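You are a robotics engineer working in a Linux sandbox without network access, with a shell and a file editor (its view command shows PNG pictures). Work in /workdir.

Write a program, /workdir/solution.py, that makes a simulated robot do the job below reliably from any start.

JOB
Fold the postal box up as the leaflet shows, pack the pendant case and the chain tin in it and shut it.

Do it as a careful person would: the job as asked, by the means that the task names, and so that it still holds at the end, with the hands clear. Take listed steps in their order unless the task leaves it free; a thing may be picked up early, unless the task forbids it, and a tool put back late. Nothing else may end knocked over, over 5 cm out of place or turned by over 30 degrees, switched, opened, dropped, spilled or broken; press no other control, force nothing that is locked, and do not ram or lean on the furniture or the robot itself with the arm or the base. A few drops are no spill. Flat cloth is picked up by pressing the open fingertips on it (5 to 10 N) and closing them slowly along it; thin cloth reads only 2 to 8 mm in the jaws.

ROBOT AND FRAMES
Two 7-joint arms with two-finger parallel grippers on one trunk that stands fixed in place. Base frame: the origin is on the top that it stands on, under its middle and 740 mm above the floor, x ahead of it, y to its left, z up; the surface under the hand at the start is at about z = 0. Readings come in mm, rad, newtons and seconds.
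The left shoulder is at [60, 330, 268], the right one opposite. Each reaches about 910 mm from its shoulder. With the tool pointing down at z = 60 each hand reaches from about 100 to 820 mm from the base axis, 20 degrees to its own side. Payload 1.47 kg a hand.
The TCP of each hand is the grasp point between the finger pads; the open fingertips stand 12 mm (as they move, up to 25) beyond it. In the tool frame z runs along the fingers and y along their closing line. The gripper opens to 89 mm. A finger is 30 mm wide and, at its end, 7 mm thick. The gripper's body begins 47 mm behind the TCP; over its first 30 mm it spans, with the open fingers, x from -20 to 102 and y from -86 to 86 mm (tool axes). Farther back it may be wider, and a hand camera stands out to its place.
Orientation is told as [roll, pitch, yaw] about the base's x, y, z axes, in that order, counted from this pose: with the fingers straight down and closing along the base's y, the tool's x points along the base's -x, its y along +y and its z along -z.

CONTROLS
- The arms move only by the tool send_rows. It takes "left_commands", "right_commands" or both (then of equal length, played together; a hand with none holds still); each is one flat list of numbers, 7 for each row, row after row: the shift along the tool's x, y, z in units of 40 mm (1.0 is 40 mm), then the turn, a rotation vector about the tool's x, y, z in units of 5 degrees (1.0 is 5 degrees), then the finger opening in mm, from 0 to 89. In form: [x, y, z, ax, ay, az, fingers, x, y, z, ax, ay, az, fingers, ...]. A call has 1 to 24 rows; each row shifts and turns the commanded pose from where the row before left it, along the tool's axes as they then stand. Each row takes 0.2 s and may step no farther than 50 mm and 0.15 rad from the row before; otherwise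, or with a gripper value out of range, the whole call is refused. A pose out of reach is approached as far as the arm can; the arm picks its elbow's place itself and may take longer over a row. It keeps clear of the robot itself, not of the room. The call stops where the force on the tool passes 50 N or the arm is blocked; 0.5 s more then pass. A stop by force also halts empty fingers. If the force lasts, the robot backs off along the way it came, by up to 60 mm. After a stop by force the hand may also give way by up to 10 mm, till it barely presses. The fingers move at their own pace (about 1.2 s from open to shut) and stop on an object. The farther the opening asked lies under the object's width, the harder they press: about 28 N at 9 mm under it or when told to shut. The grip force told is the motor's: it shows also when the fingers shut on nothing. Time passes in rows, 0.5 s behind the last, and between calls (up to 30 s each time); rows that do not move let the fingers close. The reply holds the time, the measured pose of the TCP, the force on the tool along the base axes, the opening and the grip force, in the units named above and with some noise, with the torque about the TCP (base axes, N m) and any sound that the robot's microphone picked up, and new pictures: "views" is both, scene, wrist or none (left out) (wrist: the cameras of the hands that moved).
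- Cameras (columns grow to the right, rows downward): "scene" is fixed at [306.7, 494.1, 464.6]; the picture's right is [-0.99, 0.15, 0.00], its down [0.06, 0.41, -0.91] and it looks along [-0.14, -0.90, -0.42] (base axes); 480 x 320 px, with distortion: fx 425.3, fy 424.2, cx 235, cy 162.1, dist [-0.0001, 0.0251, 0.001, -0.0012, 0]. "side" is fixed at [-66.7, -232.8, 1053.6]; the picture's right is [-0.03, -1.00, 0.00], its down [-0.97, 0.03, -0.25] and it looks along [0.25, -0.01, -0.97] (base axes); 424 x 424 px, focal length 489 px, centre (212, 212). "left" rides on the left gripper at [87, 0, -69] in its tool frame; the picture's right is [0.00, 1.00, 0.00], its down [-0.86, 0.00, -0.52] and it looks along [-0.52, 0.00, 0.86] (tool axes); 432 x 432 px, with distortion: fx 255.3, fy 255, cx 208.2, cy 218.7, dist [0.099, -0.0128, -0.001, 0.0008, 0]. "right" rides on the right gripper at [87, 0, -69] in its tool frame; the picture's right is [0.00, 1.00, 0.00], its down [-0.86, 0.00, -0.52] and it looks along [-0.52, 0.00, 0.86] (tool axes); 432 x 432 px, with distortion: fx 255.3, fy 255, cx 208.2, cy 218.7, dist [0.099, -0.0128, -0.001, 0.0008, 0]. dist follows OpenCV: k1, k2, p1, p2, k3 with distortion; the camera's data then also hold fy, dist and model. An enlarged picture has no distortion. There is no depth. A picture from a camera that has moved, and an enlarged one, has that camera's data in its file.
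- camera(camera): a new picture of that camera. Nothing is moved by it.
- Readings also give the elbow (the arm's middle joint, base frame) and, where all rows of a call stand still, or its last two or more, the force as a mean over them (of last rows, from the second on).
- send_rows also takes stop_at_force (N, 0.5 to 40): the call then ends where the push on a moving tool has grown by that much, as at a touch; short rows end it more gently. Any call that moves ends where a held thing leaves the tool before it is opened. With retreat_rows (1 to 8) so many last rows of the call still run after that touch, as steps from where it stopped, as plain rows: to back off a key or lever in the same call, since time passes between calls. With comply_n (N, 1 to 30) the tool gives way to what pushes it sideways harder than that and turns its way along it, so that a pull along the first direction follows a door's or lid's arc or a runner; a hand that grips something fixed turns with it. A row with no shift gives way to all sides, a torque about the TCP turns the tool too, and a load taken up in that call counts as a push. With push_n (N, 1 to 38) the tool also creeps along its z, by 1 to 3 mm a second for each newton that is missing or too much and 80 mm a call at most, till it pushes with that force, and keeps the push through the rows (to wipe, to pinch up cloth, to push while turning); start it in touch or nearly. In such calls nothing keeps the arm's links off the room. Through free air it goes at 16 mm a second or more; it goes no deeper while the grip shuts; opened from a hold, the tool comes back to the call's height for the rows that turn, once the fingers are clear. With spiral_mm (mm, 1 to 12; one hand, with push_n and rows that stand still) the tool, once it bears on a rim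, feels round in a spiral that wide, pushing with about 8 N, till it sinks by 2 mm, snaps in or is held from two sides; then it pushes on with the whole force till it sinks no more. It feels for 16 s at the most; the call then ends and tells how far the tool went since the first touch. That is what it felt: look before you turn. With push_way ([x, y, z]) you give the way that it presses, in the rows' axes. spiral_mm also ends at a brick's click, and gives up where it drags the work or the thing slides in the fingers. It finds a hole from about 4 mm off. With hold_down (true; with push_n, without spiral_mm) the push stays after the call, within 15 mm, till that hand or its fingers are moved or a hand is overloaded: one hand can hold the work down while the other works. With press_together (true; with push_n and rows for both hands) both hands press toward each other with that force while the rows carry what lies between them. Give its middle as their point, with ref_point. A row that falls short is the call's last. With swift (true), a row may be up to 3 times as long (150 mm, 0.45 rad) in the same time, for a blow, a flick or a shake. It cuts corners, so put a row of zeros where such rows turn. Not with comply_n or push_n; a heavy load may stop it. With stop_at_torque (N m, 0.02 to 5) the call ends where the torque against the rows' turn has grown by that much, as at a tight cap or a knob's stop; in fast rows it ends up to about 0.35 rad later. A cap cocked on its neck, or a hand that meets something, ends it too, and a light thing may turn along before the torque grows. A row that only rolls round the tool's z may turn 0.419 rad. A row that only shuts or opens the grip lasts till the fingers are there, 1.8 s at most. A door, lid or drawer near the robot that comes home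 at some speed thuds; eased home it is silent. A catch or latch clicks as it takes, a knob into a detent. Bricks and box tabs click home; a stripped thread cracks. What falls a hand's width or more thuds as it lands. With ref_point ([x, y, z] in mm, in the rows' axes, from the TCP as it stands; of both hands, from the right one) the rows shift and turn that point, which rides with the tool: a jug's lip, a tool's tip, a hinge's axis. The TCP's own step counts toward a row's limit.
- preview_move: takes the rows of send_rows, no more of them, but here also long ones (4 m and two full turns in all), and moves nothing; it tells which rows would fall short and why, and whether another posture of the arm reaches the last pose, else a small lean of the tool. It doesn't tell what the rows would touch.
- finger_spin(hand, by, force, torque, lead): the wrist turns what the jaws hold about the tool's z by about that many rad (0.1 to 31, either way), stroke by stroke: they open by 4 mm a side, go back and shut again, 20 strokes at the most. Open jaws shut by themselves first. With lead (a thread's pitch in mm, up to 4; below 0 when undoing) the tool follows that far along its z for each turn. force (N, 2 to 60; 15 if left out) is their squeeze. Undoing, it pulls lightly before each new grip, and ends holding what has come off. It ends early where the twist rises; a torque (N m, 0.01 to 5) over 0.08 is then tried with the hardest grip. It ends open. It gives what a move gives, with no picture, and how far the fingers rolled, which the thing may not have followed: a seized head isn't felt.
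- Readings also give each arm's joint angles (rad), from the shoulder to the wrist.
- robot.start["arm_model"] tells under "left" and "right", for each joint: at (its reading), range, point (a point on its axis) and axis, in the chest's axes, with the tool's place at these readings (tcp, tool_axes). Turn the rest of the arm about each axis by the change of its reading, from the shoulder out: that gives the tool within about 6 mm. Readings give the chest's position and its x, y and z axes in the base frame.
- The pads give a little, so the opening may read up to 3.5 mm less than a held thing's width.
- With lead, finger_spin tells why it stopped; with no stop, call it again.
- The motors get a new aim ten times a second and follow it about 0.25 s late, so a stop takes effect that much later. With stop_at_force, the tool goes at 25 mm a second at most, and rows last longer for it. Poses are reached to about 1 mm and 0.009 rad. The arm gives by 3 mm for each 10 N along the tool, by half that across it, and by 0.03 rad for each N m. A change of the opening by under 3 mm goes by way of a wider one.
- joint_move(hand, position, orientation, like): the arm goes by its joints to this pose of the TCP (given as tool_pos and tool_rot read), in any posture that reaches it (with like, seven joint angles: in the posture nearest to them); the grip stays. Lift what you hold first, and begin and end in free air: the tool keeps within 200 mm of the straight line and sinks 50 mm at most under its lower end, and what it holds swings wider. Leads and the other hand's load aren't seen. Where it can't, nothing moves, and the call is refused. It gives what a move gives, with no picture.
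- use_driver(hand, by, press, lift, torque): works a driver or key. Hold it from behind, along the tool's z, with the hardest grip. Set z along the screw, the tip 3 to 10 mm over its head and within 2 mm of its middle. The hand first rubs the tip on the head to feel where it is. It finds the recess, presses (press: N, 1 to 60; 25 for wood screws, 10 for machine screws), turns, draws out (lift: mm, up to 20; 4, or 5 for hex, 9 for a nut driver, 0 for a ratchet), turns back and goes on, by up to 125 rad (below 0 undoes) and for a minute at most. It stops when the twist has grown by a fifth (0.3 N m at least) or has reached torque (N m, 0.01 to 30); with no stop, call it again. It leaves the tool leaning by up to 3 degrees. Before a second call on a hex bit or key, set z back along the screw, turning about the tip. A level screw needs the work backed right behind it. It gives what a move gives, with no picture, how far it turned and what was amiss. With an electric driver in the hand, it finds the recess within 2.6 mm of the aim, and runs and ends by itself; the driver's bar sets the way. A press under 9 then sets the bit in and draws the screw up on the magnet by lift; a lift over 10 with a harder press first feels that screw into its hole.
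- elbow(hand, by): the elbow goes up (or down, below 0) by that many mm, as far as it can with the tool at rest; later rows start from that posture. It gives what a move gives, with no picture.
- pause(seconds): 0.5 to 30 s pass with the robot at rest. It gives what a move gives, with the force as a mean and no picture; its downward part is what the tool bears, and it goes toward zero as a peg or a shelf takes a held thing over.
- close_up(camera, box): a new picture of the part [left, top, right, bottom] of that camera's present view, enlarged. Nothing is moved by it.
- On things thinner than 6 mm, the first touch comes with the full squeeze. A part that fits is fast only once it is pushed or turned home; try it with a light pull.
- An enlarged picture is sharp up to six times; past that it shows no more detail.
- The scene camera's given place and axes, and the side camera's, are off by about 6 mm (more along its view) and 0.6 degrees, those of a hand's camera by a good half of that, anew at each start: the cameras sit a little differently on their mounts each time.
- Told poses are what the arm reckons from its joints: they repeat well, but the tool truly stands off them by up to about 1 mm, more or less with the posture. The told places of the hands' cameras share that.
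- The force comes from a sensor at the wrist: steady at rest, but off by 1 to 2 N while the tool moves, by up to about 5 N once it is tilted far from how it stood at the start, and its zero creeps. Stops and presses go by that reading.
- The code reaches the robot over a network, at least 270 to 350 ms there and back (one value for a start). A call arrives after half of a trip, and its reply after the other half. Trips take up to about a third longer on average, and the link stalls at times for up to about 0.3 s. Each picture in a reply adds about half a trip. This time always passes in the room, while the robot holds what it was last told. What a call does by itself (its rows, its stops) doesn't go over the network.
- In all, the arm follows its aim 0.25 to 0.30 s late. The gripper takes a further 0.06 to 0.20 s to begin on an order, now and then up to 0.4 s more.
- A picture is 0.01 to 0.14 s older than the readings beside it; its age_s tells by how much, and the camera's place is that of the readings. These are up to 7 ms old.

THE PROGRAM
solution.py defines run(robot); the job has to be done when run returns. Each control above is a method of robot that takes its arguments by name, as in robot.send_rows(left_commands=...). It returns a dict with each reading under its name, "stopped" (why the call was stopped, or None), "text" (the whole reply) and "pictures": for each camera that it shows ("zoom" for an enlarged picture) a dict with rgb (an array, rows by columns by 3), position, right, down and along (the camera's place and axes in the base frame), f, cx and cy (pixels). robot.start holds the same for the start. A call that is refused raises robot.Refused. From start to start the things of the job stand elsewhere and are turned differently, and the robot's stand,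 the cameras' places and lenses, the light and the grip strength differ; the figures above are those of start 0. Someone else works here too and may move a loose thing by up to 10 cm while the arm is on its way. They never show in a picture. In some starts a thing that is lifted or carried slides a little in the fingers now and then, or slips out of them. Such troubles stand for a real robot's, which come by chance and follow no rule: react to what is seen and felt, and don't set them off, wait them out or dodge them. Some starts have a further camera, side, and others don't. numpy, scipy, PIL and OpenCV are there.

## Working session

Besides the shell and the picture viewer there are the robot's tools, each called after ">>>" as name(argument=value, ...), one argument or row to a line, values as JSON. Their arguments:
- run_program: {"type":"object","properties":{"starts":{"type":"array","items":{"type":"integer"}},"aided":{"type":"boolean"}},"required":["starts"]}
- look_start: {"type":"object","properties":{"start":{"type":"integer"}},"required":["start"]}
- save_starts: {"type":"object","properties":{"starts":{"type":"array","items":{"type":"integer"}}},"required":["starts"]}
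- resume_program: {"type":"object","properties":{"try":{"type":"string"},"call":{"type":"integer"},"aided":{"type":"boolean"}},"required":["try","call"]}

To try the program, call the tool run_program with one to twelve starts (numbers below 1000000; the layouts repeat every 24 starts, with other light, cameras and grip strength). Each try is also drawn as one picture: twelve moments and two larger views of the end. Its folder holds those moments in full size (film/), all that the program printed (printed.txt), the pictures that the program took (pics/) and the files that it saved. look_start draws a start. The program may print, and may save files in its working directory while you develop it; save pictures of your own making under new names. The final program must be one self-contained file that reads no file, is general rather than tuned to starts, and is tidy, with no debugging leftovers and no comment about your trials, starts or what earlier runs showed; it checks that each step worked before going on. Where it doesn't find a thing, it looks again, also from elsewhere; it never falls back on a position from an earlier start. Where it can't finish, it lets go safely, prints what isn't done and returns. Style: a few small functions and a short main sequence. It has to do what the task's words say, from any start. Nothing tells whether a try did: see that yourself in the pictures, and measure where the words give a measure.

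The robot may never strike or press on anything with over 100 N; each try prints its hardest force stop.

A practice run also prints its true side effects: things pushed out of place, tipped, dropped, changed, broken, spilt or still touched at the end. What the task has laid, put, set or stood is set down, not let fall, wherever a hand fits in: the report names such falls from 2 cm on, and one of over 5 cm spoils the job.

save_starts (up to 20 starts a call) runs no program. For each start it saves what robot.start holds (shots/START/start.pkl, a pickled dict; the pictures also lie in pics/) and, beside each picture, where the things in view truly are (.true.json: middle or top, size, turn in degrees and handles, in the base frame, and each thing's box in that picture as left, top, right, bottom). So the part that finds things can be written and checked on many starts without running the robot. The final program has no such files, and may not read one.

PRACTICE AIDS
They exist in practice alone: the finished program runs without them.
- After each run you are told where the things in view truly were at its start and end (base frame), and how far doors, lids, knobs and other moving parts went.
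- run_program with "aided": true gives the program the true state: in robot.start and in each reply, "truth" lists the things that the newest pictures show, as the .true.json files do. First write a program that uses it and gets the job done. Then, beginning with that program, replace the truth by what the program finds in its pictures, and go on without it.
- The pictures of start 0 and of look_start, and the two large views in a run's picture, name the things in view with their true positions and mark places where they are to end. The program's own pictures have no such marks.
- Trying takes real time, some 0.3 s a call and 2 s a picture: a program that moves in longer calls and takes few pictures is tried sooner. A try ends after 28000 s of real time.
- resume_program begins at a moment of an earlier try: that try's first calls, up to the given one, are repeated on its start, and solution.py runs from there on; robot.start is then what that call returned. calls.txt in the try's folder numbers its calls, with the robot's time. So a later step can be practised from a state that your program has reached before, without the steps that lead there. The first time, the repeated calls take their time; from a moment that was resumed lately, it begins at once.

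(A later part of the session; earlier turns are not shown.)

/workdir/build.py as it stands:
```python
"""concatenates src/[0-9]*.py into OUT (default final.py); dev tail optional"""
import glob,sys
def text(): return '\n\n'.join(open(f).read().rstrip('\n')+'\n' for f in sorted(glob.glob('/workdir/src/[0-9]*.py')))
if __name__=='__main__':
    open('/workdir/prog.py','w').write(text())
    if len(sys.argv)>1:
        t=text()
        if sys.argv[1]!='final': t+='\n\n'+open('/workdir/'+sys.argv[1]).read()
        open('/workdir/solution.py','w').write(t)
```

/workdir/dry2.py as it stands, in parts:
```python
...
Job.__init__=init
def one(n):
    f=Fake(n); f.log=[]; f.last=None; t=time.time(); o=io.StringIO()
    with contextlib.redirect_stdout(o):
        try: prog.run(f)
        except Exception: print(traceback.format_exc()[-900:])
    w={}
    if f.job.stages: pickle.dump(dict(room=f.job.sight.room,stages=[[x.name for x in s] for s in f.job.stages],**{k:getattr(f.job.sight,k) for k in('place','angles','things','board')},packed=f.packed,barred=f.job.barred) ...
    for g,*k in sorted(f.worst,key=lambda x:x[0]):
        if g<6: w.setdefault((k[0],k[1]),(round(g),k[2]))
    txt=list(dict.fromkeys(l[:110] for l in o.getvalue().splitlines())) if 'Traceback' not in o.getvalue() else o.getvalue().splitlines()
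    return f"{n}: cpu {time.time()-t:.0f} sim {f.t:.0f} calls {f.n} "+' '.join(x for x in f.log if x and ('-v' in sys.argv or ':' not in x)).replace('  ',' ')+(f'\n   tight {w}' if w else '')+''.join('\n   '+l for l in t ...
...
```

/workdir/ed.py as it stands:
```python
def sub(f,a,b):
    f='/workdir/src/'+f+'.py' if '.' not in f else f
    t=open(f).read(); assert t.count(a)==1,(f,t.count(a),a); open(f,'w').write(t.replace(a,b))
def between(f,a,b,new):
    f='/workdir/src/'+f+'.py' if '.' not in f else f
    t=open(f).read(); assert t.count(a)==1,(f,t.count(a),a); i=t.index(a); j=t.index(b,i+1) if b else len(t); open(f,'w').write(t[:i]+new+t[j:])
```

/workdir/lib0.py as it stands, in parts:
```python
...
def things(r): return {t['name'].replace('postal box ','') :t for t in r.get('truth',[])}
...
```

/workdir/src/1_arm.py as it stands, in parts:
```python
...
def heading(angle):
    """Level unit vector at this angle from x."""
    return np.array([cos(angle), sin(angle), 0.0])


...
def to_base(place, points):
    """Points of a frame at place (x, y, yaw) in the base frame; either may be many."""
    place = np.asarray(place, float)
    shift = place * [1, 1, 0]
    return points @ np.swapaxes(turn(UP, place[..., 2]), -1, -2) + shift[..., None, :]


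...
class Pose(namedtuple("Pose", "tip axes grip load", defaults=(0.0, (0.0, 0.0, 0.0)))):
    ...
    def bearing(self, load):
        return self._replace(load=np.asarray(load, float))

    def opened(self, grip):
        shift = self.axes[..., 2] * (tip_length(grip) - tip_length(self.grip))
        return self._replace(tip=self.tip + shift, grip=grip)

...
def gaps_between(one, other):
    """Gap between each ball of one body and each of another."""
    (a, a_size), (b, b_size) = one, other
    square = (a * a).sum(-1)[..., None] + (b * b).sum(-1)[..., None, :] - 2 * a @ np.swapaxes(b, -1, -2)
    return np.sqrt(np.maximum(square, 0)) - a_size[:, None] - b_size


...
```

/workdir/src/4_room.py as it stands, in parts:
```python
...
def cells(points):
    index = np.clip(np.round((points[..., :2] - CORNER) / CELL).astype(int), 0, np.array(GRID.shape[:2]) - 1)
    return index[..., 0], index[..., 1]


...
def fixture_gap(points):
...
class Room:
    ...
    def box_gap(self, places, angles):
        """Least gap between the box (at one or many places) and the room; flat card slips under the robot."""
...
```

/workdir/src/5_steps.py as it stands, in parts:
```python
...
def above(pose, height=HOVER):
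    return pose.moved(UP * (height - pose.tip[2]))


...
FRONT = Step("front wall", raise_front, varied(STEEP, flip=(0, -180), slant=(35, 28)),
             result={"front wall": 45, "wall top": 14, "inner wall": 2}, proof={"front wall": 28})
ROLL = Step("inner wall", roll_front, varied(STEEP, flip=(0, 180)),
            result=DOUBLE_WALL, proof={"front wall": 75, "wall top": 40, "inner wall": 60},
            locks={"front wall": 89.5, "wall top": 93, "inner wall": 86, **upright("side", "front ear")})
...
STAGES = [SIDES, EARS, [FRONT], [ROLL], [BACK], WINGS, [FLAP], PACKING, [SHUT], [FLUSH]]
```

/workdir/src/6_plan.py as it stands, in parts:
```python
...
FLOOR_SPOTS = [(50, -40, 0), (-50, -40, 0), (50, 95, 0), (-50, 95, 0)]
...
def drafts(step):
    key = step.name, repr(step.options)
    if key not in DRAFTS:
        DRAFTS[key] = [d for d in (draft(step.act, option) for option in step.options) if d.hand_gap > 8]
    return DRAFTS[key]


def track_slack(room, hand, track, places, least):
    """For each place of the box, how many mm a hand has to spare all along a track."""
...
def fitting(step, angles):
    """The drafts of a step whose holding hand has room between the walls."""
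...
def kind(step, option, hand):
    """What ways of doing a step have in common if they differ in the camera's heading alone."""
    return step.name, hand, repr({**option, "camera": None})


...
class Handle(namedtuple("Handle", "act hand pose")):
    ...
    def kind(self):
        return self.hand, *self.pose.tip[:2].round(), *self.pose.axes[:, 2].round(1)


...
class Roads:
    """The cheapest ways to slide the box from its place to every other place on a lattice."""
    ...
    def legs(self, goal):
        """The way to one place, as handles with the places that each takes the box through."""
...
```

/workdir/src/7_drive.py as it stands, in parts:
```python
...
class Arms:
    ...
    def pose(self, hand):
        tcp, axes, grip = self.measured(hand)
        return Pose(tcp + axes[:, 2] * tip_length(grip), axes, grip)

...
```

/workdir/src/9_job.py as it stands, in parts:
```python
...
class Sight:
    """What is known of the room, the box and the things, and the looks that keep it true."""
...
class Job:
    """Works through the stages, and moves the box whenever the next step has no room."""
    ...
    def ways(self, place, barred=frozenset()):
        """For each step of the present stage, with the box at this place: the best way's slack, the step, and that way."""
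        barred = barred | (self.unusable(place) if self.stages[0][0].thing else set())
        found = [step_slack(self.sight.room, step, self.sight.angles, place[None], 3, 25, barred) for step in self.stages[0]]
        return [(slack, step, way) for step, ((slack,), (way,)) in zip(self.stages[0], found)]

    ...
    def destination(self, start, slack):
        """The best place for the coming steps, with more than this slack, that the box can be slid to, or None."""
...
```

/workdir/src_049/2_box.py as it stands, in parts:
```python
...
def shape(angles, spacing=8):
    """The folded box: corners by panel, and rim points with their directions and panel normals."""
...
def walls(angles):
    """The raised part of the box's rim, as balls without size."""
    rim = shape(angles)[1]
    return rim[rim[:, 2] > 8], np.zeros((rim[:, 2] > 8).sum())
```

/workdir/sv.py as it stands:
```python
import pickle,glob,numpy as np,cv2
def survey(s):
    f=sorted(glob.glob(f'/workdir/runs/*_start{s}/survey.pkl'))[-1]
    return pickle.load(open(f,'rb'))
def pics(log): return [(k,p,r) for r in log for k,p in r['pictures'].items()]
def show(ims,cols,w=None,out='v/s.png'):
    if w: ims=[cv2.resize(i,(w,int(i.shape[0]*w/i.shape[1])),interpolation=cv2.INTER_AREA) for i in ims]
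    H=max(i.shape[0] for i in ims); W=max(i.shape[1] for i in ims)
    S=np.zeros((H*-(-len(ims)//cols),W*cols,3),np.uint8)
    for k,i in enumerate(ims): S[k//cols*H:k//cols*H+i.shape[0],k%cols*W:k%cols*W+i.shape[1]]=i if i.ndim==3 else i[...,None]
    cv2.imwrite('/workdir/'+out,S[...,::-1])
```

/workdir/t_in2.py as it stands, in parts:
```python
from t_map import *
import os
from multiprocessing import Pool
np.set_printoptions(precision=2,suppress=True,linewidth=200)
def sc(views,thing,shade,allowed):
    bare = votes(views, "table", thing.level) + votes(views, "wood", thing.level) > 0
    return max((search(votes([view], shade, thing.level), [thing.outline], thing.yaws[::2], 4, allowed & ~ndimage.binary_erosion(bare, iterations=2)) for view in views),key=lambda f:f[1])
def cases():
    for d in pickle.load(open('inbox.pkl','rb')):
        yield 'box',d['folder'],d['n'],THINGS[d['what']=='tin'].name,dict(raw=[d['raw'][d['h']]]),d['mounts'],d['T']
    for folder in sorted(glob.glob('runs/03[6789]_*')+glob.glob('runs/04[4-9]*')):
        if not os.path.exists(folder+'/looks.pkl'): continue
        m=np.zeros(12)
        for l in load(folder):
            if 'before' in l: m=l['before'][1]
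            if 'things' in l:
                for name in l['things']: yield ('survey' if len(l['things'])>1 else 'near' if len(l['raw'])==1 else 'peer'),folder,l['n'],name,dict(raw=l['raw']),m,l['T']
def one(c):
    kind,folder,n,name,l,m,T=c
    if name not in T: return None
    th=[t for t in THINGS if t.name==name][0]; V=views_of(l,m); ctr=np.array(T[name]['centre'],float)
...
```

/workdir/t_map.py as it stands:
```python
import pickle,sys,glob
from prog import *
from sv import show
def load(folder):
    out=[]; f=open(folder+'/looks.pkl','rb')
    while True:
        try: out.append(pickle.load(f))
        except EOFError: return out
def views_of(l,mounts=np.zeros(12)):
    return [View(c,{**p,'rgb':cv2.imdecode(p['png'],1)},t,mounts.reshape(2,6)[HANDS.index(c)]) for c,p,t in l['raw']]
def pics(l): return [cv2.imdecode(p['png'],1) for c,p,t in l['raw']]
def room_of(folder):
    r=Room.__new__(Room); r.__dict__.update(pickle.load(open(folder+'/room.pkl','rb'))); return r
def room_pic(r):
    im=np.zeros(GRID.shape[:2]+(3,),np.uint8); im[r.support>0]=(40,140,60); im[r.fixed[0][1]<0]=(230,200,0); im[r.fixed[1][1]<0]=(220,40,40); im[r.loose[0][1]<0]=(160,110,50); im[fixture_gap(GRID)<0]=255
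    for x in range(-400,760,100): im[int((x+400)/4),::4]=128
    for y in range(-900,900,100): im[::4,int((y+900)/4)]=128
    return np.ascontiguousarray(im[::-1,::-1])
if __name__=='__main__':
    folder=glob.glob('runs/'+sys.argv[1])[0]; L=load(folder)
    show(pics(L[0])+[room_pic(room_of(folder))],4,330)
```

```bash
cd /workdir; python3 build.py tail.py; python3 - <<'EOF'
from ed import *
sub('dry2.py','def one(n):','''import os
if os.environ.get('MOVE'):
    _ap=Job.approach; rng=np.random.default_rng(int(os.environ['MOVE']))
    def approach(j,plan,hand,place,*a):
        _ap(j,plan,hand,place,*a); f=j.arms.robot; done=f.__dict__.setdefault('done',set()); key=f.ctx; room=j.sight.room
        if key in done or a: return
        if key in f.things and not j.arms.carrier:
            done.add(key)
            for _ in range(99):
                p=f.things[key]+np.r_[heading(rng.uniform(0,360))[:2]*rng.uniform(50,100),rng.uniform(-30,30)]
                pts=to_base(f.place,shape(f.angles)[1])
                if np.linalg.norm(pts[:,:2]-p[:2],axis=1).min()>45 and room.support[cells(p)]>40 and fixture_gap(np.r_[p[:2],10])>45 and all(np.linalg.norm(p[:2]-q[:2])>65 for k,q in f.things.items() if k!=key): f.things[key]=p; f.log.append(f'<{key[:3]} moved>'); break
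        elif key in ('','inner wall','lid','right wing'):
            done.add(key)
            for _ in range(99):
                p=f.place+np.r_[heading(rng.uniform(0,360))[:2]*rng.uniform(50,100),rng.uniform(-20,20)]
                if room.box_gap(p,f.angles)>3 and room.bearing(p,FLOOR_SPOTS)>5: f.place=p; f.log.append(f'<box moved {key}>'); break
    Job.approach=approach
def one(n):''')
EOF
export OMP_NUM_THREADS=1 OPENBLAS_NUM_THREADS=1; time MOVE=1 timeout 570 python3 dry2.py -v 1 3 5 13
```

```text
1: cpu 68 sim 406 calls 227 <box moved > Dr Dr rs:r@[157. 201. -87.] Sr Sr ls:r@[256. 184. 101.] lbe:r lfe:l Sr rfe:r@[276. 325. 356.] rbe:l Sl
   anew: the box has been moved
   giving up, there is no room for the front wall; not done: front wall, inner wall, back wall, right wing, left 
3: cpu 148 sim 1002 calls 559 rs:r@[176. 117. -77.] Sr ls:r@[255. 137. -2.] rfe:r rbe:l Sl lbe:r@[353. 376. 140.] lfe:l fw:l Sl <box moved inner wall> Sr iw:l@[255. 189. 486.] Sr bw:l@[275. 210. 726.] Sr lw:l@[175. 169. 973.] Lr <box moved right wing> Sr rw:r@[ 257. 208. 1285.] Ll f:r Ll <cha moved> <pen moved> Sl <box moved lid> Sl l:r@[ 276. 348. 1985.] le:l
   anew: the box has been moved
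   anew: the chain tin has been moved
   anew: the pendant case has been moved
5: cpu 326 sim 1118 calls 625 <box moved > Nl Nr Dr Dr Dl rs:r@[188. 98. -46.] Sr ls:r@[247. 78. 104.] lfe:l rfe:l lbe:l Sr rbe:l@[286. 338. 374.] fw:r <box moved inner wall> Sl Sl iw:l@[310. 351. 543.] Sl bw:r@[270. 372. 551.] <box moved right wing> rw:r@[261. 429. 570.] Ll Sl Sl lw:r@[ 421. 348. 1207.] Lr f:r Lr <pen moved> <cha moved> Sl <box moved lid> Sr l:l@[ 274. 167. 1431.] le:l
   tight {('room', 'rows'): (5, 'left back ear')}
   anew: the box has been moved
   anew: the pendant case has been moved
   anew: the chain tin has been moved
13: cpu 153 sim 968 calls 545 <box moved > Dr Dr Dr Dr Dr Dr ls:r@[269. -3. 94.] rs:l rbe:r lbe:l lfe:l rfe:r Sr fw:r@[210. 58. 439.] <box moved inner wall> iw:l@[200. 115. 458.] Sr bw:r@[200. 115. 556.] <box moved right wing> rw:l@[145. 109. 560.] Ll Sr lw:l@[244. 169. 905.] Ll f:r Ll <cha moved> <pen moved> <box moved lid> Sr l:r@[ 253. 154. 1264.] le:r
   tight {('reach', 'rows'): (5, 'chain tin'), ('box', 'jm'): (5, 'right wing')}
   anew: the box has been moved
   anew: the chain tin has been moved
   anew: the pendant case has been moved
real	6m34.543s
user	11m24.793s
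sys	0m4.659s
```

```bash
cd /workdir; cat > t_p.py <<'EOF'
from t_map import *
np.set_printoptions(precision=0,suppress=True)
d=pickle.load(open(sys.argv[1],'rb')); print({k:v for k,v in d.items() if k not in('room','angles')}); print({k:round(v) for k,v in d['angles'].items()})
job=Job.__new__(Job); sg=Sight.__new__(Sight); job.sight=sg; sg.__dict__.update(d); r=sg.room; A=sg.angles
by={x.name:x for st in STAGES for x in st}
job.stages=[[by[n] for n in st] for st in d['stages']]; job.barred=set(); job.bad_handles=set()
print([(w[0],w[1].name) for w in job.ways(sg.place)], 'gap',r.box_gap(sg.place,A),'bearing',r.bearing(sg.place,FLOOR_SPOTS))
R=Roads(r,sg.place,A,3); print('reachable',np.isfinite(R.cost).sum(),'of',len(R.cost))
for h in R.handles: print(h.kind,round(track_slack(r,h.hand,[h.pose.opened(45),above(h.pose.opened(45))],sg.place[None],-99)[0]),end='; ')
im=room_pic(r)
for P in shape(A)[0]:
    q=to_base(sg.place,P); cv2.polylines(im,[np.c_[449-(q[:,1]+900)/4,289-(q[:,0]+400)/4].astype(np.int32)],True,(255,255,255))
show([im],1,900)
d=job.destination(sg.place,-99); print(d and (d.cost,d.roads.places[d.goal],[(h.hand,p[-1]) for h,p in d.roads.legs(d.goal)]))
EOF
export OMP_NUM_THREADS=1 OPENBLAS_NUM_THREADS=1; time python3 t_p.py stuck1.pkl
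```

```text
{'stages': [['front wall'], ['inner wall'], ['back wall'], ['right wing', 'left wing'], ['flap'], ['pendant case', 'chain tin'], ['lid'], ["lid's edge"]], 'place': array([294., 324., 371.]), 'things': {'pendant case': array([244., -72.,  81.]), 'chain tin': array([152., -56.,   0.])}, 'board': array([200., -60.,  78.]), 'packed': {}, 'barred': set()}
{'right side': 90, 'right front ear': 85, 'right back ear': 85, 'left side': 78, 'left front ear': 83, 'left back ear': 95}
[(np.float64(-99.0), 'front wall')] gap 68.8502118324864 bearing 294.0
reachable 3673 of 4806
('left', np.float64(86.0), np.float64(0.0), np.float64(0.0), np.float64(0.0), np.float64(-1.0)) 40; ('right', np.float64(86.0), np.float64(0.0), np.float64(0.0), np.float64(0.0), np.float64(-1.0)) -100; ('left', np.float64(86.0), np.float64(0.0), np.float64(-0.0), np.float64(-0.3), np.float64(-1.0)) 42; ('right', np.float64(86.0), np.float64(0.0), np.float64(-0.0), np.float64(-0.3), np.float64(-1.0)) -100; ('left', np.float64(86.0), np.float64(0.0), np.float64(0.0), np.float64(0.3), np.float64(-1.0)) 41; ('right', np.float64(86.0), np.float64(0.0), np.float64(0.0), np.float64(0.3), np.float64(-1.0)) 41; ('left', np.float64(86.0), np.float64(0.0), np.float64(0.0), np.float64(0.0), np.float64(-1.0)) 40; ('right', np.float64(86.0), np.float64(0.0), np.float64(0.0), np.float64(0.0), np.float64(-1.0)) -100; ('left', np.float64(86.0), np.float64(0.0), np.float64(0.0), np.float64(0.3), np.float64(-1.0)) 41; ('right', np.float64(86.0), np.float64(0.0), np.float64(0.0), np.float64(0.3), np.float64(-1.0)) 41; ('left', np.float64(86.0), np.float64(0.0), np.float64(-0.0), np.float64(-0.3), np.float64(-1.0)) 42; ('right', np.float64(86.0), np.float64(0.0), np.float64(-0.0), np.float64(-0.3), np.float64(-1.0)) -100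; ('left', np.float64(-86.0), np.float64(0.0), np.float64(0.0), np.float64(0.0), np.float64(-1.0)) -31; ('right', np.float64(-86.0), np.float64(0.0), np.float64(0.0), np.float64(0.0), np.float64(-1.0)) -49; ('left', np.float64(-86.0), np.float64(0.0), np.float64(-0.0), np.float64(-0.3), np.float64(-1.0)) -250; ('right', np.float64(-86.0), np.float64(0.0), np.float64(-0.0), np.float64(-0.3), np.float64(-1.0)) -100; ('left', np.float64(-86.0), np.float64(0.0), np.float64(0.0), np.float64(0.3), np.float64(-1.0)) -10; ('right', np.float64(-86.0), np.float64(0.0), np.float64(0.0), np.float64(0.3), np.float64(-1.0)) -22; ('left', np.float64(-86.0), np.float64(0.0), np.float64(0.0), np.float64(0.0), np.float64(-1.0)) -31; ('right', np.float64(-86.0), np.float64(0.0), np.float64(0.0), np.float64(0.0), np.float64(-1.0)) -49; ('left', np.float64(-86.0), np.float64(0.0), np.float64(0.0), np.float64(0.3), np.float64(-1.0)) -10; ('right', np.float64(-86.0), np.float64(0.0), np.float64(0.0), np.float64(0.3), np.float64(-1.0)) -21; ('left', np.float64(-86.0), np.float64(0.0), np.float64(-0.0), np.float64(-0.3), np.float64(-1.0)) -250; ('right', np.float64(-86.0), np.float64(0.0), np.float64(-0.0), np.float64(-0.3), np.float64(-1.0)) -100; None
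real	0m10.023s
user	0m9.536s
sys	0m0.393s
```

View /workdir/v/s.png

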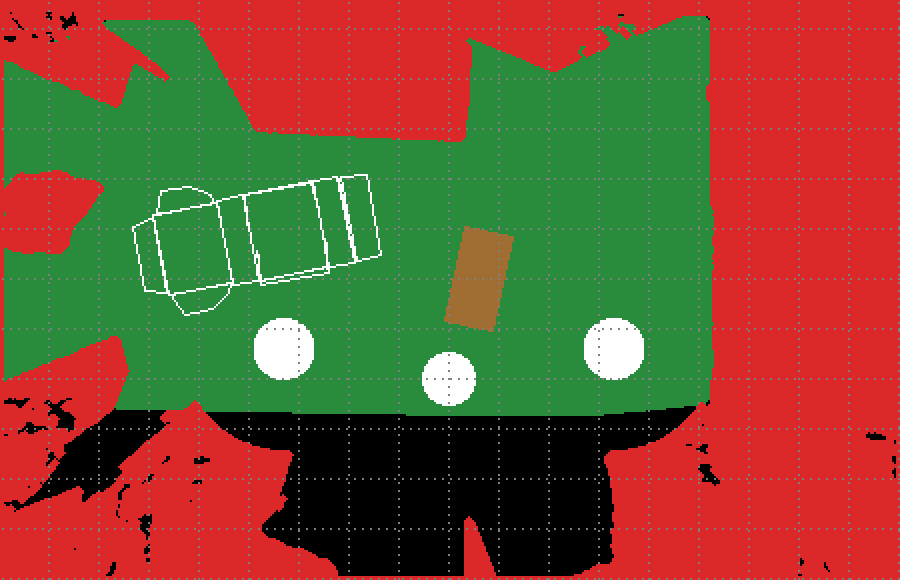

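```bash
cd /workdir; python3 - <<'EOF'
from t_map import *
A=pickle.load(open('stuck1.pkl','rb'))['angles']
print(len(fitting(FRONT,A)),len(fitting(ROLL,A)))
for a in (A,{**A,'left back ear':85},{**A,'left side':90},{**A,'left side':90,'left back ear':85}):
    w=walls(a); print([round(min(gaps_between(b,w).min() for b in p.entry+p.holder)) for p in drafts(FRONT)],[round(min(gaps_between(b,w).min() for b in p.entry+p.holder)) for p in drafts(ROLL)])
EOF
grep -h "LOOK" runs/04[89]_*/log.txt | grep -o "[lr][bf]e=[-0-9]*/[-0-9]*" | sort | uniq -c | sort -k1nr | awk '{printf "%s:%s ",$2,$1}'; echo; grep -h "LOOK" runs/04[89]_*/log.txt | grep -o " [lr]s=[-0-9]*/[-0-9]*" | sort | uniq -c | sort -k1nr | awk '{printf "%s:%s ",$2,$1}'
```

```text
0 0
[-5, -4, -5, -4, -5, -4, -5, -4] [-5, -4, -5, -4]
[-3, -7, -3, -7, -3, -7, -3, -7] [-3, -7, -3, -7]
[0, -2, 0, -2, 0, -2, 0, -2] [0, -2, 0, -2]
[1, -2, 1, -2, 1, -2, 1, -2] [1, -2, 1, -2]
rfe=85/86:9 rbe=85/86:8 lbe=85/84:7 lfe=85/86:6 lbe=85/85:5 lfe=85/85:5 lfe=85/87:5 lbe=85/86:4 rbe=85/85:4 lbe=-32/-33:3 rbe=-29/-30:3 rbe=85/84:3 rbe=85/87:3 lbe=-30/-30:2 lbe=-31/-31:2 lfe=-33/-33:2 rbe=-32/-32:2 rfe=-30/-30:2 rfe=-30/-32:2 rfe=-31/-30:2 rfe=-31/-31:2 rfe=-31/-32:2 rfe=85/85:2 rfe=85/87:2 lbe=-10/-8:1 lbe=-24/-24:1 lbe=-26/-26:1 lbe=-26/-27:1 lbe=-27/-27:1 lbe=-31/-30:1 lbe=-32/-32:1 lbe=-33/-34:1 lbe=-34/-35:1 lbe=-35/-34:1 lbe=-37/-37:1 lbe=0/0:1 lbe=85/83:1 lbe=85/87:1 lfe=-16/-12:1 lfe=-22/-24:1 lfe=-22/87:1 lfe=-25/-31:1 lfe=-25/87:1 lfe=-26/-26:1 lfe=-26/-27:1 lfe=-30/-30:1 lfe=-30/-31:1 lfe=-30/-32:1 lfe=-30/-34:1 lfe=-31/-27:1 lfe=-31/-30:1 lfe=-32/-30:1 lfe=-32/-33:1 lfe=-34/-34:1 lfe=-35/-35:1 lfe=-40/-37:1 lfe=0/0:1 lfe=82/85:1 lfe=85/84:1 rbe=-26/-25:1 rbe=-28/-28:1 rbe=-29/-29:1 rbe=-29/-31:1 rbe=-30/-29:1 rbe=-30/-30:1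 rbe=-31/-30:1 rbe=-31/-31:1 rbe=-31/-32:1 rbe=-31/-33:1 rbe=-32/-34:1 rbe=-33/-32:1 rbe=-34/-34:1 rfe=-24/-25:1 rfe=-28/-28:1 rfe=-28/-30:1 rfe=-28/86:1 rfe=-29/-29:1 rfe=-30/-29:1 rfe=-30/-34:1 rfe=-30/87:1 rfe=-33/-33:1 rfe=-33/-34:1 rfe=69/90:1 rfe=75/90:1 rfe=79/87:1 rfe=79/90:1 rfe=80/85:1 rfe=82/86:1 rfe=82/88:1 rfe=85/84:1 
ls=89/92:3 rs=89/91:3 rs=92/91:3 ls=88/90:2 ls=90/92:2 rs=90/92:2 rs=94/92:2 ls=0/0:1 ls=85/92:1 ls=86/89:1 ls=89/91:1 ls=89/93:1 ls=90/91:1 ls=91/90:1 ls=91/92:1 ls=92/91:1 ls=92/92:1 ls=94/91:1 ls=95/93:1 rs=85/91:1 rs=87/90:1 rs=88/92:1 rs=91/91:1 rs=91/92:1 rs=92/92:1 rs=93/91:1 rs=93/92:1 
```

```bash
cd /workdir; cat > e1.py <<'EOF'
from ed import *
between('6_plan','def fitting(step, angles):','def kind(','''def fitting(step, angles):
    """The drafts of a step whose holding hand has room between the walls, or else the most; the walls give a little."""
    before, during = walls(angles), walls({**angles, **step.passing})

    def gap(hands, rim):
        return min((gaps_between(balls, rim).min(initial=0) for balls in hands), default=0)

    gaps = [min(gap(plan.entry, before), gap(plan.holder, during)) for plan in drafts(step)]
    return [plan for plan, own in zip(drafts(step), gaps) if own > min(-4, max(gaps) - 1.5)]


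''')
EOF
python3 e1.py; python3 build.py tail.py; export OMP_NUM_THREADS=1 OPENBLAS_NUM_THREADS=1; sed -i '/^for h in R.handles/d' t_p.py; python3 t_p.py stuck1.pkl | tail -2
```

```text
reachable 3673 of 4806
(np.float64(260.0), array([294., 344., 371.]), [('left', array([294., 344., 371.]))])
```

>>> run_program(
  starts=[169,171,175,182,185,186,187,190,191,189,170,188],
  aided=true,
)

```text
start 169: the program ran to its end; ended at 1017 s after 499 calls; force stops 0; side effects: none; picture: runs/052_start169/film.png
truly, at the start (base frame, mm): postal box middle [145.0, 159.0, 2.0], turned -79.0 degrees; pendant case middle [245.0, -72.0, 19.0], turned -101.0 degrees; postal box inside top [147.0, 159.0, 3.0], turned -79.0 degrees; chain tin middle [153.0, -55.0, 18.0], turned -101.0 degrees; postal box leaflet middle [581.0, 173.0, 133.0], turned -93.0 degrees; postal box right lid wing middle [353.0, 96.0, 2.0], turned to 0.0 degrees (shut 90.0, open 0.0); postal box lid flap middle [417.0, 211.0, 2.0], turned to 0.0 degrees (shut 90.0, open 0.0); postal box left lid wing middle [315.0, 295.0, 2.0], turned to 0.0 degrees (shut 90.0, open 0.0); postal box lid middle [331.0, 195.0, 2.0], turned to 0.0 degrees (shut 90.0, open 0.0); postal box right back ear middle [261.0, 67.0, 2.0], turned to 0.0 degrees (shut 90.0, open 0.0); postal box left back ear middle [219.0, 287.0, 2.0], turned to 0.0 degrees (shut 90.0, open 0.0); polishing cloth middle [336.0, 796.0, 17.0], its own corners [[271.0, 856.0, 12.0], [248.0, 783.0, 10.0], [398.0, 777.0, 1.0], [387.0, 893.0, 1.0]], 25% lying open; postal box back wall middle [241.0, 177.0, 2.0], turned to -0.0 degrees (shut 90.0, open 0.0); order board middle [199.0, -64.0, 5.0], turned -101.0 degrees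; postal box right side middle [166.0, 48.0, 2.0], turned to -0.0 degrees (shut 90.0, open 0.0)
truly, at the end (base frame, mm): postal box middle [272.0, 170.0, 2.0], turned -12.0 degrees; pendant case middle [313.0, 162.0, 13.0], turned 77.0 degrees; postal box inside top [273.0, 171.0, 3.0], turned -12.0 degrees; chain tin middle [237.0, 181.0, 12.0], turned -113.0 degrees; postal box wall top middle [258.0, 103.0, 52.0], turned to 94.4 degrees (shut 90.0, open 0.0); postal box lid middle [274.0, 177.0, 52.0], turned to 92.8 degrees (shut 90.0, open 0.0); postal box lid flap middle [259.0, 111.0, 31.0], turned to 86.9 degrees (shut 90.0, open 0.0); postal box front wall middle [257.0, 100.0, 27.0], turned to 89.5 degrees (shut 90.0, open 0.0); postal box inner wall middle [258.0, 106.0, 27.0], turned to 84.8 degrees (shut 90.0, open 0.0); postal box right front ear middle [313.0, 90.0, 27.0], turned to 89.6 degrees (shut 90.0, open 0.0); postal box left front ear middle [202.0, 115.0, 27.0], turned to 89.6 degrees (shut 90.0, open 0.0); postal box right lid wing middle [351.0, 156.0, 33.0], turned to 95.6 degrees (shut 90.0, open 0.0); postal box left lid wing middle [195.0, 191.0, 33.0], turned to 95.0 degrees (shut 90.0, open 0.0); postal box right side middle [357.0, 151.0, 27.0], turned to 89.9 degrees (shut 90.0, open 0.0); postal box left side middle [188.0, 188.0, 27.0], turned to 89.8 degrees (shut 90.0, open 0.0); postal box back wall middle [288.0, 241.0, 27.0], turned to 87.6 degrees (shut 90.0, open 0.0)
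truly, parts that move: postal box right lid wing turns from 90 (shut) to 0 (open) degrees: 0 at the start, 0 to 168.9 on the way, 95.6 at the end; postal box lid flap turns from 90 (shut) to 0 (open) degrees: 0 at the start, -4.7 to 100.2 on the way, 86.9 at the end; postal box left lid wing turns from 90 (shut) to 0 (open) degrees: 0 at the start, 0 to 168 on the way, 95 at the end; postal box lid turns from 90 (shut) to 0 (open) degrees: 0 at the start, -0.3 to 92.8 on the way, 92.8 at the end; postal box right back ear turns from 90 (shut) to 0 (open) degrees: 0 at the start, -56.5 to 168 on the way, 89.4 at the end; postal box left back ear turns from 90 (shut) to 0 (open) degrees: 0 at the start, -58.4 to 162.9 on the way, 89.4 at the end; postal box back wall turns from 90 (shut) to 0 (open) degrees: -0 at the start, -0.7 to 90.5 on the way, 87.6 at the end; postal box right side turns from 90 (shut) to 0 (open) degrees: -0 at the start, -0 to 154.1 on the way, 89.9 at the end

start 171: the program ran to its end; ended at 1083 s after 523 calls; force stops 0; side effects: none; picture: runs/052_start171/film.png
truly, at the start (base frame, mm): postal box middle [176.0, 117.0, 2.0], turned -77.0 degrees; pendant case middle [174.0, -179.0, 19.0], turned 121.0 degrees; postal box inside top [178.0, 117.0, 3.0], turned -77.0 degrees; chain tin middle [255.0, -130.0, 18.0], turned 121.0 degrees; postal box lid flap middle [446.0, 178.0, 2.0], turned to 0.0 degrees (shut 90.0, open 0.0); postal box lid middle [361.0, 158.0, 2.0], turned to 0.0 degrees (shut 90.0, open 0.0); postal box leaflet middle [573.0, 54.0, 133.0], turned -94.0 degrees; postal box left lid wing middle [342.0, 258.0, 2.0], turned to 0.0 degrees (shut 90.0, open 0.0); postal box right lid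 wing middle [386.0, 60.0, 2.0], turned to 0.0 degrees (shut 90.0, open 0.0); postal box back wall middle [271.0, 138.0, 2.0], turned to -0.0 degrees (shut 90.0, open 0.0); postal box left back ear middle [246.0, 247.0, 2.0], turned to 0.0 degrees (shut 90.0, open 0.0); postal box right back ear middle [295.0, 29.0, 2.0], turned to 0.0 degrees (shut 90.0, open 0.0); order board middle [215.0, -154.0, 5.0], turned 121.0 degrees; postal box left side middle [151.0, 226.0, 2.0], turned to -0.0 degrees (shut 90.0, open 0.0); postal box right side middle [201.0, 8.0, 2.0], turned to -0.0 degrees (shut 90.0, open 0.0); postal box front wall middle [81.0, 96.0, 2.0], turned to -0.0 degrees (shut 90.0, open 0.0)
truly, at the end (base frame, mm): postal box middle [265.0, 345.0, 2.0], turned -173.0 degrees; pendant case middle [228.0, 340.0, 13.0], turned 3.0 degrees; postal box inside top [265.0, 344.0, 3.0], turned -173.0 degrees; chain tin middle [304.0, 347.0, 12.0], turned -82.0 degrees; postal box wall top middle [257.0, 413.0, 52.0], turned to 91.2 degrees (shut 90.0, open 0.0); postal box left front ear middle [314.0, 420.0, 27.0], turned to 89.6 degrees (shut 90.0, open 0.0); postal box lid flap middle [258.0, 405.0, 30.0], turned to 86.8 degrees (shut 90.0, open 0.0); postal box front wall middle [256.0, 417.0, 27.0], turned to 89.4 degrees (shut 90.0, open 0.0); postal box inner wall middle [257.0, 410.0, 27.0], turned to 88.0 degrees (shut 90.0, open 0.0); postal box lid middle [265.0, 338.0, 52.0], turned to 92.9 degrees (shut 90.0, open 0.0); postal box right front ear middle [200.0, 407.0, 27.0], turned to 89.6 degrees (shut 90.0, open 0.0); postal box left lid wing middle [345.0, 350.0, 33.0], turned to 93.2 degrees (shut 90.0, open 0.0); postal box left side middle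 [351.0, 355.0, 27.0], turned to 89.6 degrees (shut 90.0, open 0.0); order board middle [215.0, -154.0, 5.0], turned 121.0 degrees; postal box right lid wing middle [185.0, 332.0, 33.0], turned to 94.6 degrees (shut 90.0, open 0.0); postal box right side middle [179.0, 335.0, 27.0], turned to 89.8 degrees (shut 90.0, open 0.0)
truly, parts that move: postal box lid flap turns from 90 (shut) to 0 (open) degrees: 0 at the start, -4.6 to 100.8 on the way, 86.8 at the end; postal box lid turns from 90 (shut) to 0 (open) degrees: 0 at the start, -0.3 to 92.9 on the way, 92.9 at the end; postal box left lid wing turns from 90 (shut) to 0 (open) degrees: 0 at the start, 0 to 169.1 on the way, 93.2 at the end; postal box right lid wing turns from 90 (shut) to 0 (open) degrees: 0 at the start, 0 to 167.9 on the way, 94.6 at the end; postal box back wall turns from 90 (shut) to 0 (open) degrees: -0 at the start, -0.6 to 90.5 on the way, 87.6 at the end; postal box left back ear turns from 90 (shut) to 0 (open) degrees: 0 at the start, -59.4 to 163.4 on the way, 89.4 at the end; postal box right back ear turns from 90 (shut) to 0 (open) degrees: 0 at the start, -51.8 to 165.1 on the way, 89.5 at the end; postal box left side turns from 90 (shut) to 0 (open) degrees: -0 at the start, -0 to 155 on the way, 89.6 at the end

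start 175: the program ran to its end; ended at 1034 s after 505 calls; force stops 0; side effects: none; picture: runs/052_start175/film.png
truly, at the start (base frame, mm): postal box middle [186.0, 140.0, 2.0], turned -54.0 degrees; pendant case middle [184.0, -195.0, 19.0], turned -168.0 degrees; postal box inside top [187.0, 141.0, 3.0], turned -54.0 degrees; chain tin middle [163.0, -103.0, 18.0], turned -168.0 degrees; postal box leaflet middle [601.0, 235.0, 133.0], turned -94.0 degrees; postal box lid middle [338.0, 252.0, 2.0], turned to 0.0 degrees (shut 90.0, open 0.0); postal box lid flap middle [409.0, 304.0, 2.0], turned to 0.0 degrees (shut 90.0, open 0.0); postal box right lid wing middle [401.0, 173.0, 2.0], turned to 0.0 degrees (shut 90.0, open 0.0); postal box left lid wing middle [281.0, 335.0, 2.0], turned to 0.0 degrees (shut 90.0, open 0.0); postal box back wall middle [264.0, 198.0, 2.0], turned to -0.0 degrees (shut 90.0, open 0.0); postal box right back ear middle [330.0, 107.0, 2.0], turned to 0.0 degrees (shut 90.0, open 0.0); order board middle [174.0, -149.0, 5.0], turned -168.0 degrees; postal box right side middle [253.0, 50.0, 2.0], turned to -0.0 degrees (shut 90.0, open 0.0); postal box left back ear middle [197.0, 287.0, 2.0], turned to 0.0 degrees (shut 90.0, open 0.0); postal box right front ear middle [174.0, -8.0, 2.0], turned to -0.0 degrees (shut 90.0, open 0.0); postal box left side middle [119.0, 230.0, 2.0], turned to -0.0 degrees (shut 90.0, open 0.0)
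truly, at the end (base frame, mm): postal box middle [282.0, 218.0, 2.0], turned -166.0 degrees; pendant case middle [239.0, 204.0, 13.0], turned 17.0 degrees; postal box inside top [282.0, 216.0, 3.0], turned -166.0 degrees; chain tin middle [320.0, 225.0, 12.0], turned -124.0 degrees; postal box wall top middle [265.0, 285.0, 52.0], turned to 92.8 degrees (shut 90.0, open 0.0); order board middle [174.0, -149.0, 5.0], turned -168.0 degrees; postal box left front ear middle [321.0, 298.0, 27.0], turned to 89.6 degrees (shut 90.0, open 0.0); postal box front wall middle [265.0, 288.0, 27.0], turned to 89.5 degrees (shut 90.0, open 0.0); postal box lid flap middle [267.0, 277.0, 31.0], turned to 86.9 degrees (shut 90.0, open 0.0); postal box inner wall middle [266.0, 281.0, 27.0], turned to 86.4 degrees (shut 90.0, open 0.0); postal box right front ear middle [210.0, 271.0, 27.0], turned to 89.6 degrees (shut 90.0, open 0.0); postal box lid middle [283.0, 211.0, 52.0], turned to 92.8 degrees (shut 90.0, open 0.0); postal box left lid wing middle [360.0, 233.0, 33.0], turned to 97.0 degrees (shut 90.0, open 0.0); postal box left side middle [366.0, 238.0, 27.0], turned to 90.2 degrees (shut 90.0, open 0.0); postal box right lid wing middle [204.0, 195.0, 33.0], turned to 94.3 degrees (shut 90.0, open 0.0); postal box right side middle [198.0, 198.0, 27.0], turned to 89.9 degrees (shut 90.0, open 0.0)
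truly, parts that move: postal box lid turns from 90 (shut) to 0 (open) degrees: 0 at the start, -0.3 to 92.8 on the way, 92.8 at the end; postal box lid flap turns from 90 (shut) to 0 (open) degrees: 0 at the start, -3.9 to 103.9 on the way, 86.9 at the end; postal box right lid wing turns from 90 (shut) to 0 (open) degrees: 0 at the start, 0 to 167.3 on the way, 94.3 at the end; postal box left lid wing turns from 90 (shut) to 0 (open) degrees: 0 at the start, 0 to 172 on the way, 97 at the end; postal box back wall turns from 90 (shut) to 0 (open) degrees: -0 at the start, -0.8 to 90.5 on the way, 87.5 at the end; postal box right back ear turns from 90 (shut) to 0 (open) degrees: 0 at the start, -59.9 to 167.2 on the way, 89.5 at the end; postal box right side turns from 90 (shut) to 0 (open) degrees: -0 at the start, -0 to 155.1 on the way, 89.9 at the end; postal box left back ear turns from 90 (shut) to 0 (open) degrees: 0 at the start, -52.2 to 167.9 on the way, 89.5 at the end
anew: stopped in row 5 (right hand): the arm was blocked (forearm on something outside); the commanded pose is now the measured one
anew: stopped in row 4 (right hand): the arm was blocked (forearm on something outside); the commanded pose is now the measured one
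anew: stopped in row 4 (right hand): the arm was blocked (forearm on something outside); the commanded pose is now the measured one
anew: stopped in row 3 (right hand): the arm was blocked (forearm on something outside); the commanded pose is now the measured one

start 182: the program ran to its end; ended at 1034 s after 505 calls; force stops 0; side effects: none; picture: runs/052_start182/film.png
truly, at the start (base frame, mm): postal box middle [248.0, 96.0, 2.0], turned 56.0 degrees; pendant case middle [271.0, -249.0, 19.0], turned -110.0 degrees; postal box inside top [247.0, 97.0, 3.0], turned 56.0 degrees; chain tin middle [183.0, -217.0, 18.0], turned -110.0 degrees; postal box wall top middle [353.0, 25.0, 2.0], turned to -0.0 degrees (shut 90.0, open 0.0); postal box inner wall middle [376.0, 9.0, 2.0], turned to -0.0 degrees (shut 90.0, open 0.0); postal box leaflet middle [569.0, 175.0, 133.0], turned -91.0 degrees; postal box front wall middle [329.0, 42.0, 2.0], turned to -0.0 degrees (shut 90.0, open 0.0); postal box right front ear middle [392.0, 134.0, 2.0], turned to -0.0 degrees (shut 90.0, open 0.0); postal box right side middle [311.0, 189.0, 2.0], turned to -0.0 degrees (shut 90.0, open 0.0); postal box left front ear middle [266.0, -51.0, 2.0], turned to -0.0 degrees (shut 90.0, open 0.0); postal box left side middle [185.0, 4.0, 2.0], turned to -0.0 degrees (shut 90.0, open 0.0); postal box back wall middle [168.0, 151.0, 2.0], turned to -0.0 degrees (shut 90.0, open 0.0); postal box right back ear middle [231.0, 243.0, 2.0], turned to 0.0 degrees (shut 90.0, open 0.0); order board middle [227.0, -233.0, 5.0], turned -110.0 degrees; postal box left back ear middle [105.0, 58.0, 2.0], turned to 0.0 degrees (shut 90.0, open 0.0)
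truly, at the end (base frame, mm): postal box middle [285.0, 109.0, 2.0], turned -12.0 degrees; pendant case middle [326.0, 102.0, 13.0], turned 169.0 degrees; postal box inside top [285.0, 111.0, 3.0], turned -12.0 degrees; chain tin middle [247.0, 120.0, 12.0], turned 29.0 degrees; postal box wall top middle [271.0, 42.0, 52.0], turned to 94.1 degrees (shut 90.0, open 0.0); postal box lid middle [286.0, 116.0, 52.0], turned to 92.8 degrees (shut 90.0, open 0.0); postal box lid flap middle [272.0, 50.0, 31.0], turned to 86.9 degrees (shut 90.0, open 0.0); postal box front wall middle [270.0, 39.0, 27.0], turned to 89.5 degrees (shut 90.0, open 0.0); postal box inner wall middle [271.0, 46.0, 27.0], turned to 85.1 degrees (shut 90.0, open 0.0); postal box right front ear middle [327.0, 31.0, 27.0], turned to 89.6 degrees (shut 90.0, open 0.0); postal box left front ear middle [215.0, 54.0, 27.0], turned to 89.6 degrees (shut 90.0, open 0.0); postal box right lid wing middle [364.0, 97.0, 33.0], turned to 96.6 degrees (shut 90.0, open 0.0); postal box left lid wing middle [207.0, 130.0, 33.0], turned to 95.0 degrees (shut 90.0, open 0.0); postal box right side middle [369.0, 92.0, 27.0], turned to 89.7 degrees (shut 90.0, open 0.0); postal box left side middle [200.0, 127.0, 27.0], turned to 89.7 degrees (shut 90.0, open 0.0); postal box back wall middle [299.0, 180.0, 27.0], turned to 87.6 degrees (shut 90.0, open 0.0)
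truly, parts that move: postal box wall top turns from 90 (shut) to 0 (open) degrees: -0 at the start, -0 to 98.2 on the way, 94.1 at the end; postal box inner wall turns from 90 (shut) to 0 (open) degrees: -0 at the start, -0.6 to 110.2 on the way, 85.1 at the end; postal box front wall turns from 90 (shut) to 0 (open) degrees: -0 at the start, -0 to 90.6 on the way, 89.5 at the end; postal box right front ear turns from 90 (shut) to 0 (open) degrees: -0 at the start, -61.5 to 159.3 on the way, 89.6 at the end; postal box right side turns from 90 (shut) to 0 (open) degrees: -0 at the start, -0 to 155.6 on the way, 89.7 at the end; postal box left front ear turns from 90 (shut) to 0 (open) degrees: -0 at the start, -58.6 to 163 on the way, 89.6 at the end; postal box left side turns from 90 (shut) to 0 (open) degrees: -0 at the start, -0 to 154.7 on the way, 89.7 at the end; postal box back wall turns from 90 (shut) to 0 (open) degrees: -0 at the start, -0.6 to 90.5 on the way, 87.6 at the end

start 185: the program ran to its end; ended at 1001 s after 493 calls; force stops 0; side effects: none; picture: runs/052_start185/film.png
truly, at the start (base frame, mm): postal box middle [178.0, 119.0, 2.0], turned -61.0 degrees; pendant case middle [279.0, -198.0, 19.0], turned -21.0 degrees; postal box inside top [180.0, 120.0, 3.0], turned -61.0 degrees; chain tin middle [246.0, -286.0, 18.0], turned -21.0 degrees; postal box right lid wing middle [395.0, 124.0, 2.0], turned to 0.0 degrees (shut 90.0, open 0.0); postal box right back ear middle [317.0, 68.0, 2.0], turned to 0.0 degrees (shut 90.0, open 0.0); postal box lid middle [344.0, 211.0, 2.0], turned to 0.0 degrees (shut 90.0, open 0.0); postal box back wall middle [263.0, 167.0, 2.0], turned to -0.0 degrees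 (shut 90.0, open 0.0); postal box leaflet middle [617.0, 131.0, 133.0], turned -90.0 degrees; postal box lid flap middle [420.0, 254.0, 2.0], turned to 0.0 degrees (shut 90.0, open 0.0); postal box right side middle [232.0, 21.0, 2.0], turned to -0.0 degrees (shut 90.0, open 0.0); postal box left lid wing middle [297.0, 301.0, 2.0], turned to 0.0 degrees (shut 90.0, open 0.0); order board middle [262.0, -242.0, 5.0], turned -21.0 degrees; postal box left back ear middle [208.0, 264.0, 2.0], turned to 0.0 degrees (shut 90.0, open 0.0); postal box left side middle [124.0, 218.0, 2.0], turned to -0.0 degrees (shut 90.0, open 0.0); postal box right front ear middle [147.0, -26.0, 2.0], turned to -0.0 degrees (shut 90.0, open 0.0)
truly, at the end (base frame, mm): postal box middle [370.0, 1.0, 2.0], turned -1.0 degrees; pendant case middle [403.0, 3.0, 13.0], turned 89.0 degrees; postal box inside top [370.0, 2.0, 3.0], turned -1.0 degrees; chain tin middle [333.0, 5.0, 12.0], turned -51.0 degrees; postal box lid middle [370.0, 8.0, 52.0], turned to 92.7 degrees (shut 90.0, open 0.0); postal box wall top middle [369.0, -68.0, 52.0], turned to 91.5 degrees (shut 90.0, open 0.0); postal box lid flap middle [369.0, -60.0, 31.0], turned to 87.0 degrees (shut 90.0, open 0.0); postal box left lid wing middle [290.0, 6.0, 33.0], turned to 94.8 degrees (shut 90.0, open 0.0); postal box right lid wing middle [450.0, 3.0, 33.0], turned to 96.1 degrees (shut 90.0, open 0.0); postal box inner wall middle [369.0, -64.0, 27.0], turned to 87.8 degrees (shut 90.0, open 0.0); postal box back wall middle [372.0, 73.0, 27.0], turned to 87.6 degrees (shut 90.0, open 0.0); postal box front wall middle [369.0, -71.0, 27.0], turned to 89.4 degrees (shut 90.0, open 0.0); postal box left side middle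 [283.0, 2.0, 27.0], turned to 89.5 degrees (shut 90.0, open 0.0); postal box left back ear middle [313.0, 70.0, 27.0], turned to 89.4 degrees (shut 90.0, open 0.0); postal box left front ear middle [311.0, -67.0, 27.0], turned to 89.6 degrees (shut 90.0, open 0.0); postal box right side middle [457.0, -1.0, 27.0], turned to 89.6 degrees (shut 90.0, open 0.0)
truly, parts that move: postal box right lid wing turns from 90 (shut) to 0 (open) degrees: 0 at the start, 0 to 170.7 on the way, 96.1 at the end; postal box right back ear turns from 90 (shut) to 0 (open) degrees: 0 at the start, -61.8 to 162.8 on the way, 89.4 at the end; postal box lid turns from 90 (shut) to 0 (open) degrees: 0 at the start, -0.4 to 92.7 on the way, 92.7 at the end; postal box back wall turns from 90 (shut) to 0 (open) degrees: -0 at the start, -0.4 to 90.5 on the way, 87.6 at the end; postal box lid flap turns from 90 (shut) to 0 (open) degrees: 0 at the start, -3.3 to 104 on the way, 87 at the end; postal box right side turns from 90 (shut) to 0 (open) degrees: -0 at the start, -0 to 155.7 on the way, 89.6 at the end; postal box left lid wing turns from 90 (shut) to 0 (open) degrees: 0 at the start, 0 to 168.4 on the way, 94.8 at the end; postal box left back ear turns from 90 (shut) to 0 (open) degrees: 0 at the start, -57.5 to 160.5 on the way, 89.4 at the end

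start 186: the program ran to its end; ended at 1096 s after 532 calls; force stops 0; side effects: none; picture: runs/052_start186/film.png
truly, at the start (base frame, mm): postal box middle [146.0, 158.0, 2.0], turned -64.0 degrees; pendant case middle [228.0, -221.0, 19.0], turned -169.0 degrees; postal box inside top [148.0, 159.0, 3.0], turned -64.0 degrees; chain tin middle [210.0, -128.0, 18.0], turned -169.0 degrees; postal box lid flap middle [394.0, 281.0, 2.0], turned to 0.0 degrees (shut 90.0, open 0.0); postal box lid middle [316.0, 242.0, 2.0], turned to 0.0 degrees (shut 90.0, open 0.0); postal box left lid wing middle [274.0, 334.0, 2.0], turned to 0.0 degrees (shut 90.0, open 0.0); postal box right lid wing middle [364.0, 153.0, 2.0], turned to 0.0 degrees (shut 90.0, open 0.0); postal box leaflet middle [600.0, 138.0, 133.0], turned -93.0 degrees; order board middle [219.0, -174.0, 5.0], turned -169.0 degrees; postal box back wall middle [233.0, 201.0, 2.0], turned to -0.0 degrees (shut 90.0, open 0.0); postal box left back ear middle [183.0, 301.0, 2.0], turned to 0.0 degrees (shut 90.0, open 0.0); postal box right back ear middle [283.0, 101.0, 2.0], turned to 0.0 degrees (shut 90.0, open 0.0); postal box right side middle [196.0, 57.0, 2.0], turned to -0.0 degrees (shut 90.0, open 0.0); postal box left side middle [96.0, 258.0, 2.0], turned to -0.0 degrees (shut 90.0, open 0.0); postal box right front ear middle [109.0, 14.0, 2.0], turned to -0.0 degrees (shut 90.0, open 0.0)
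truly, at the end (base frame, mm): postal box middle [291.0, 103.0, 2.0], turned -13.0 degrees; pendant case middle [334.0, 97.0, 13.0], turned -102.0 degrees; postal box inside top [291.0, 104.0, 3.0], turned -13.0 degrees; chain tin middle [254.0, 114.0, 12.0], turned -121.0 degrees; postal box lid middle [292.0, 110.0, 52.0], turned to 92.8 degrees (shut 90.0, open 0.0); postal box wall top middle [276.0, 36.0, 52.0], turned to 93.6 degrees (shut 90.0, open 0.0); postal box lid flap middle [278.0, 44.0, 31.0], turned to 86.9 degrees (shut 90.0, open 0.0); postal box right lid wing middle [370.0, 89.0, 33.0], turned to 94.9 degrees (shut 90.0, open 0.0); postal box inner wall middle [277.0, 40.0, 27.0], turned to 85.6 degrees (shut 90.0, open 0.0); postal box left lid wing middle [213.0, 124.0, 33.0], turned to 94.8 degrees (shut 90.0, open 0.0); postal box front wall middle [275.0, 33.0, 27.0], turned to 89.5 degrees (shut 90.0, open 0.0); postal box back wall middle [307.0, 174.0, 27.0], turned to 87.6 degrees (shut 90.0, open 0.0); postal box right side middle [375.0, 84.0, 27.0], turned to 90.0 degrees (shut 90.0, open 0.0); postal box right front ear middle [332.0, 23.0, 27.0], turned to 89.6 degrees (shut 90.0, open 0.0); postal box left side middle [206.0, 122.0, 27.0], turned to 89.9 degrees (shut 90.0, open 0.0); postal box right back ear middle [362.0, 157.0, 27.0], turned to 89.5 degrees (shut 90.0, open 0.0)
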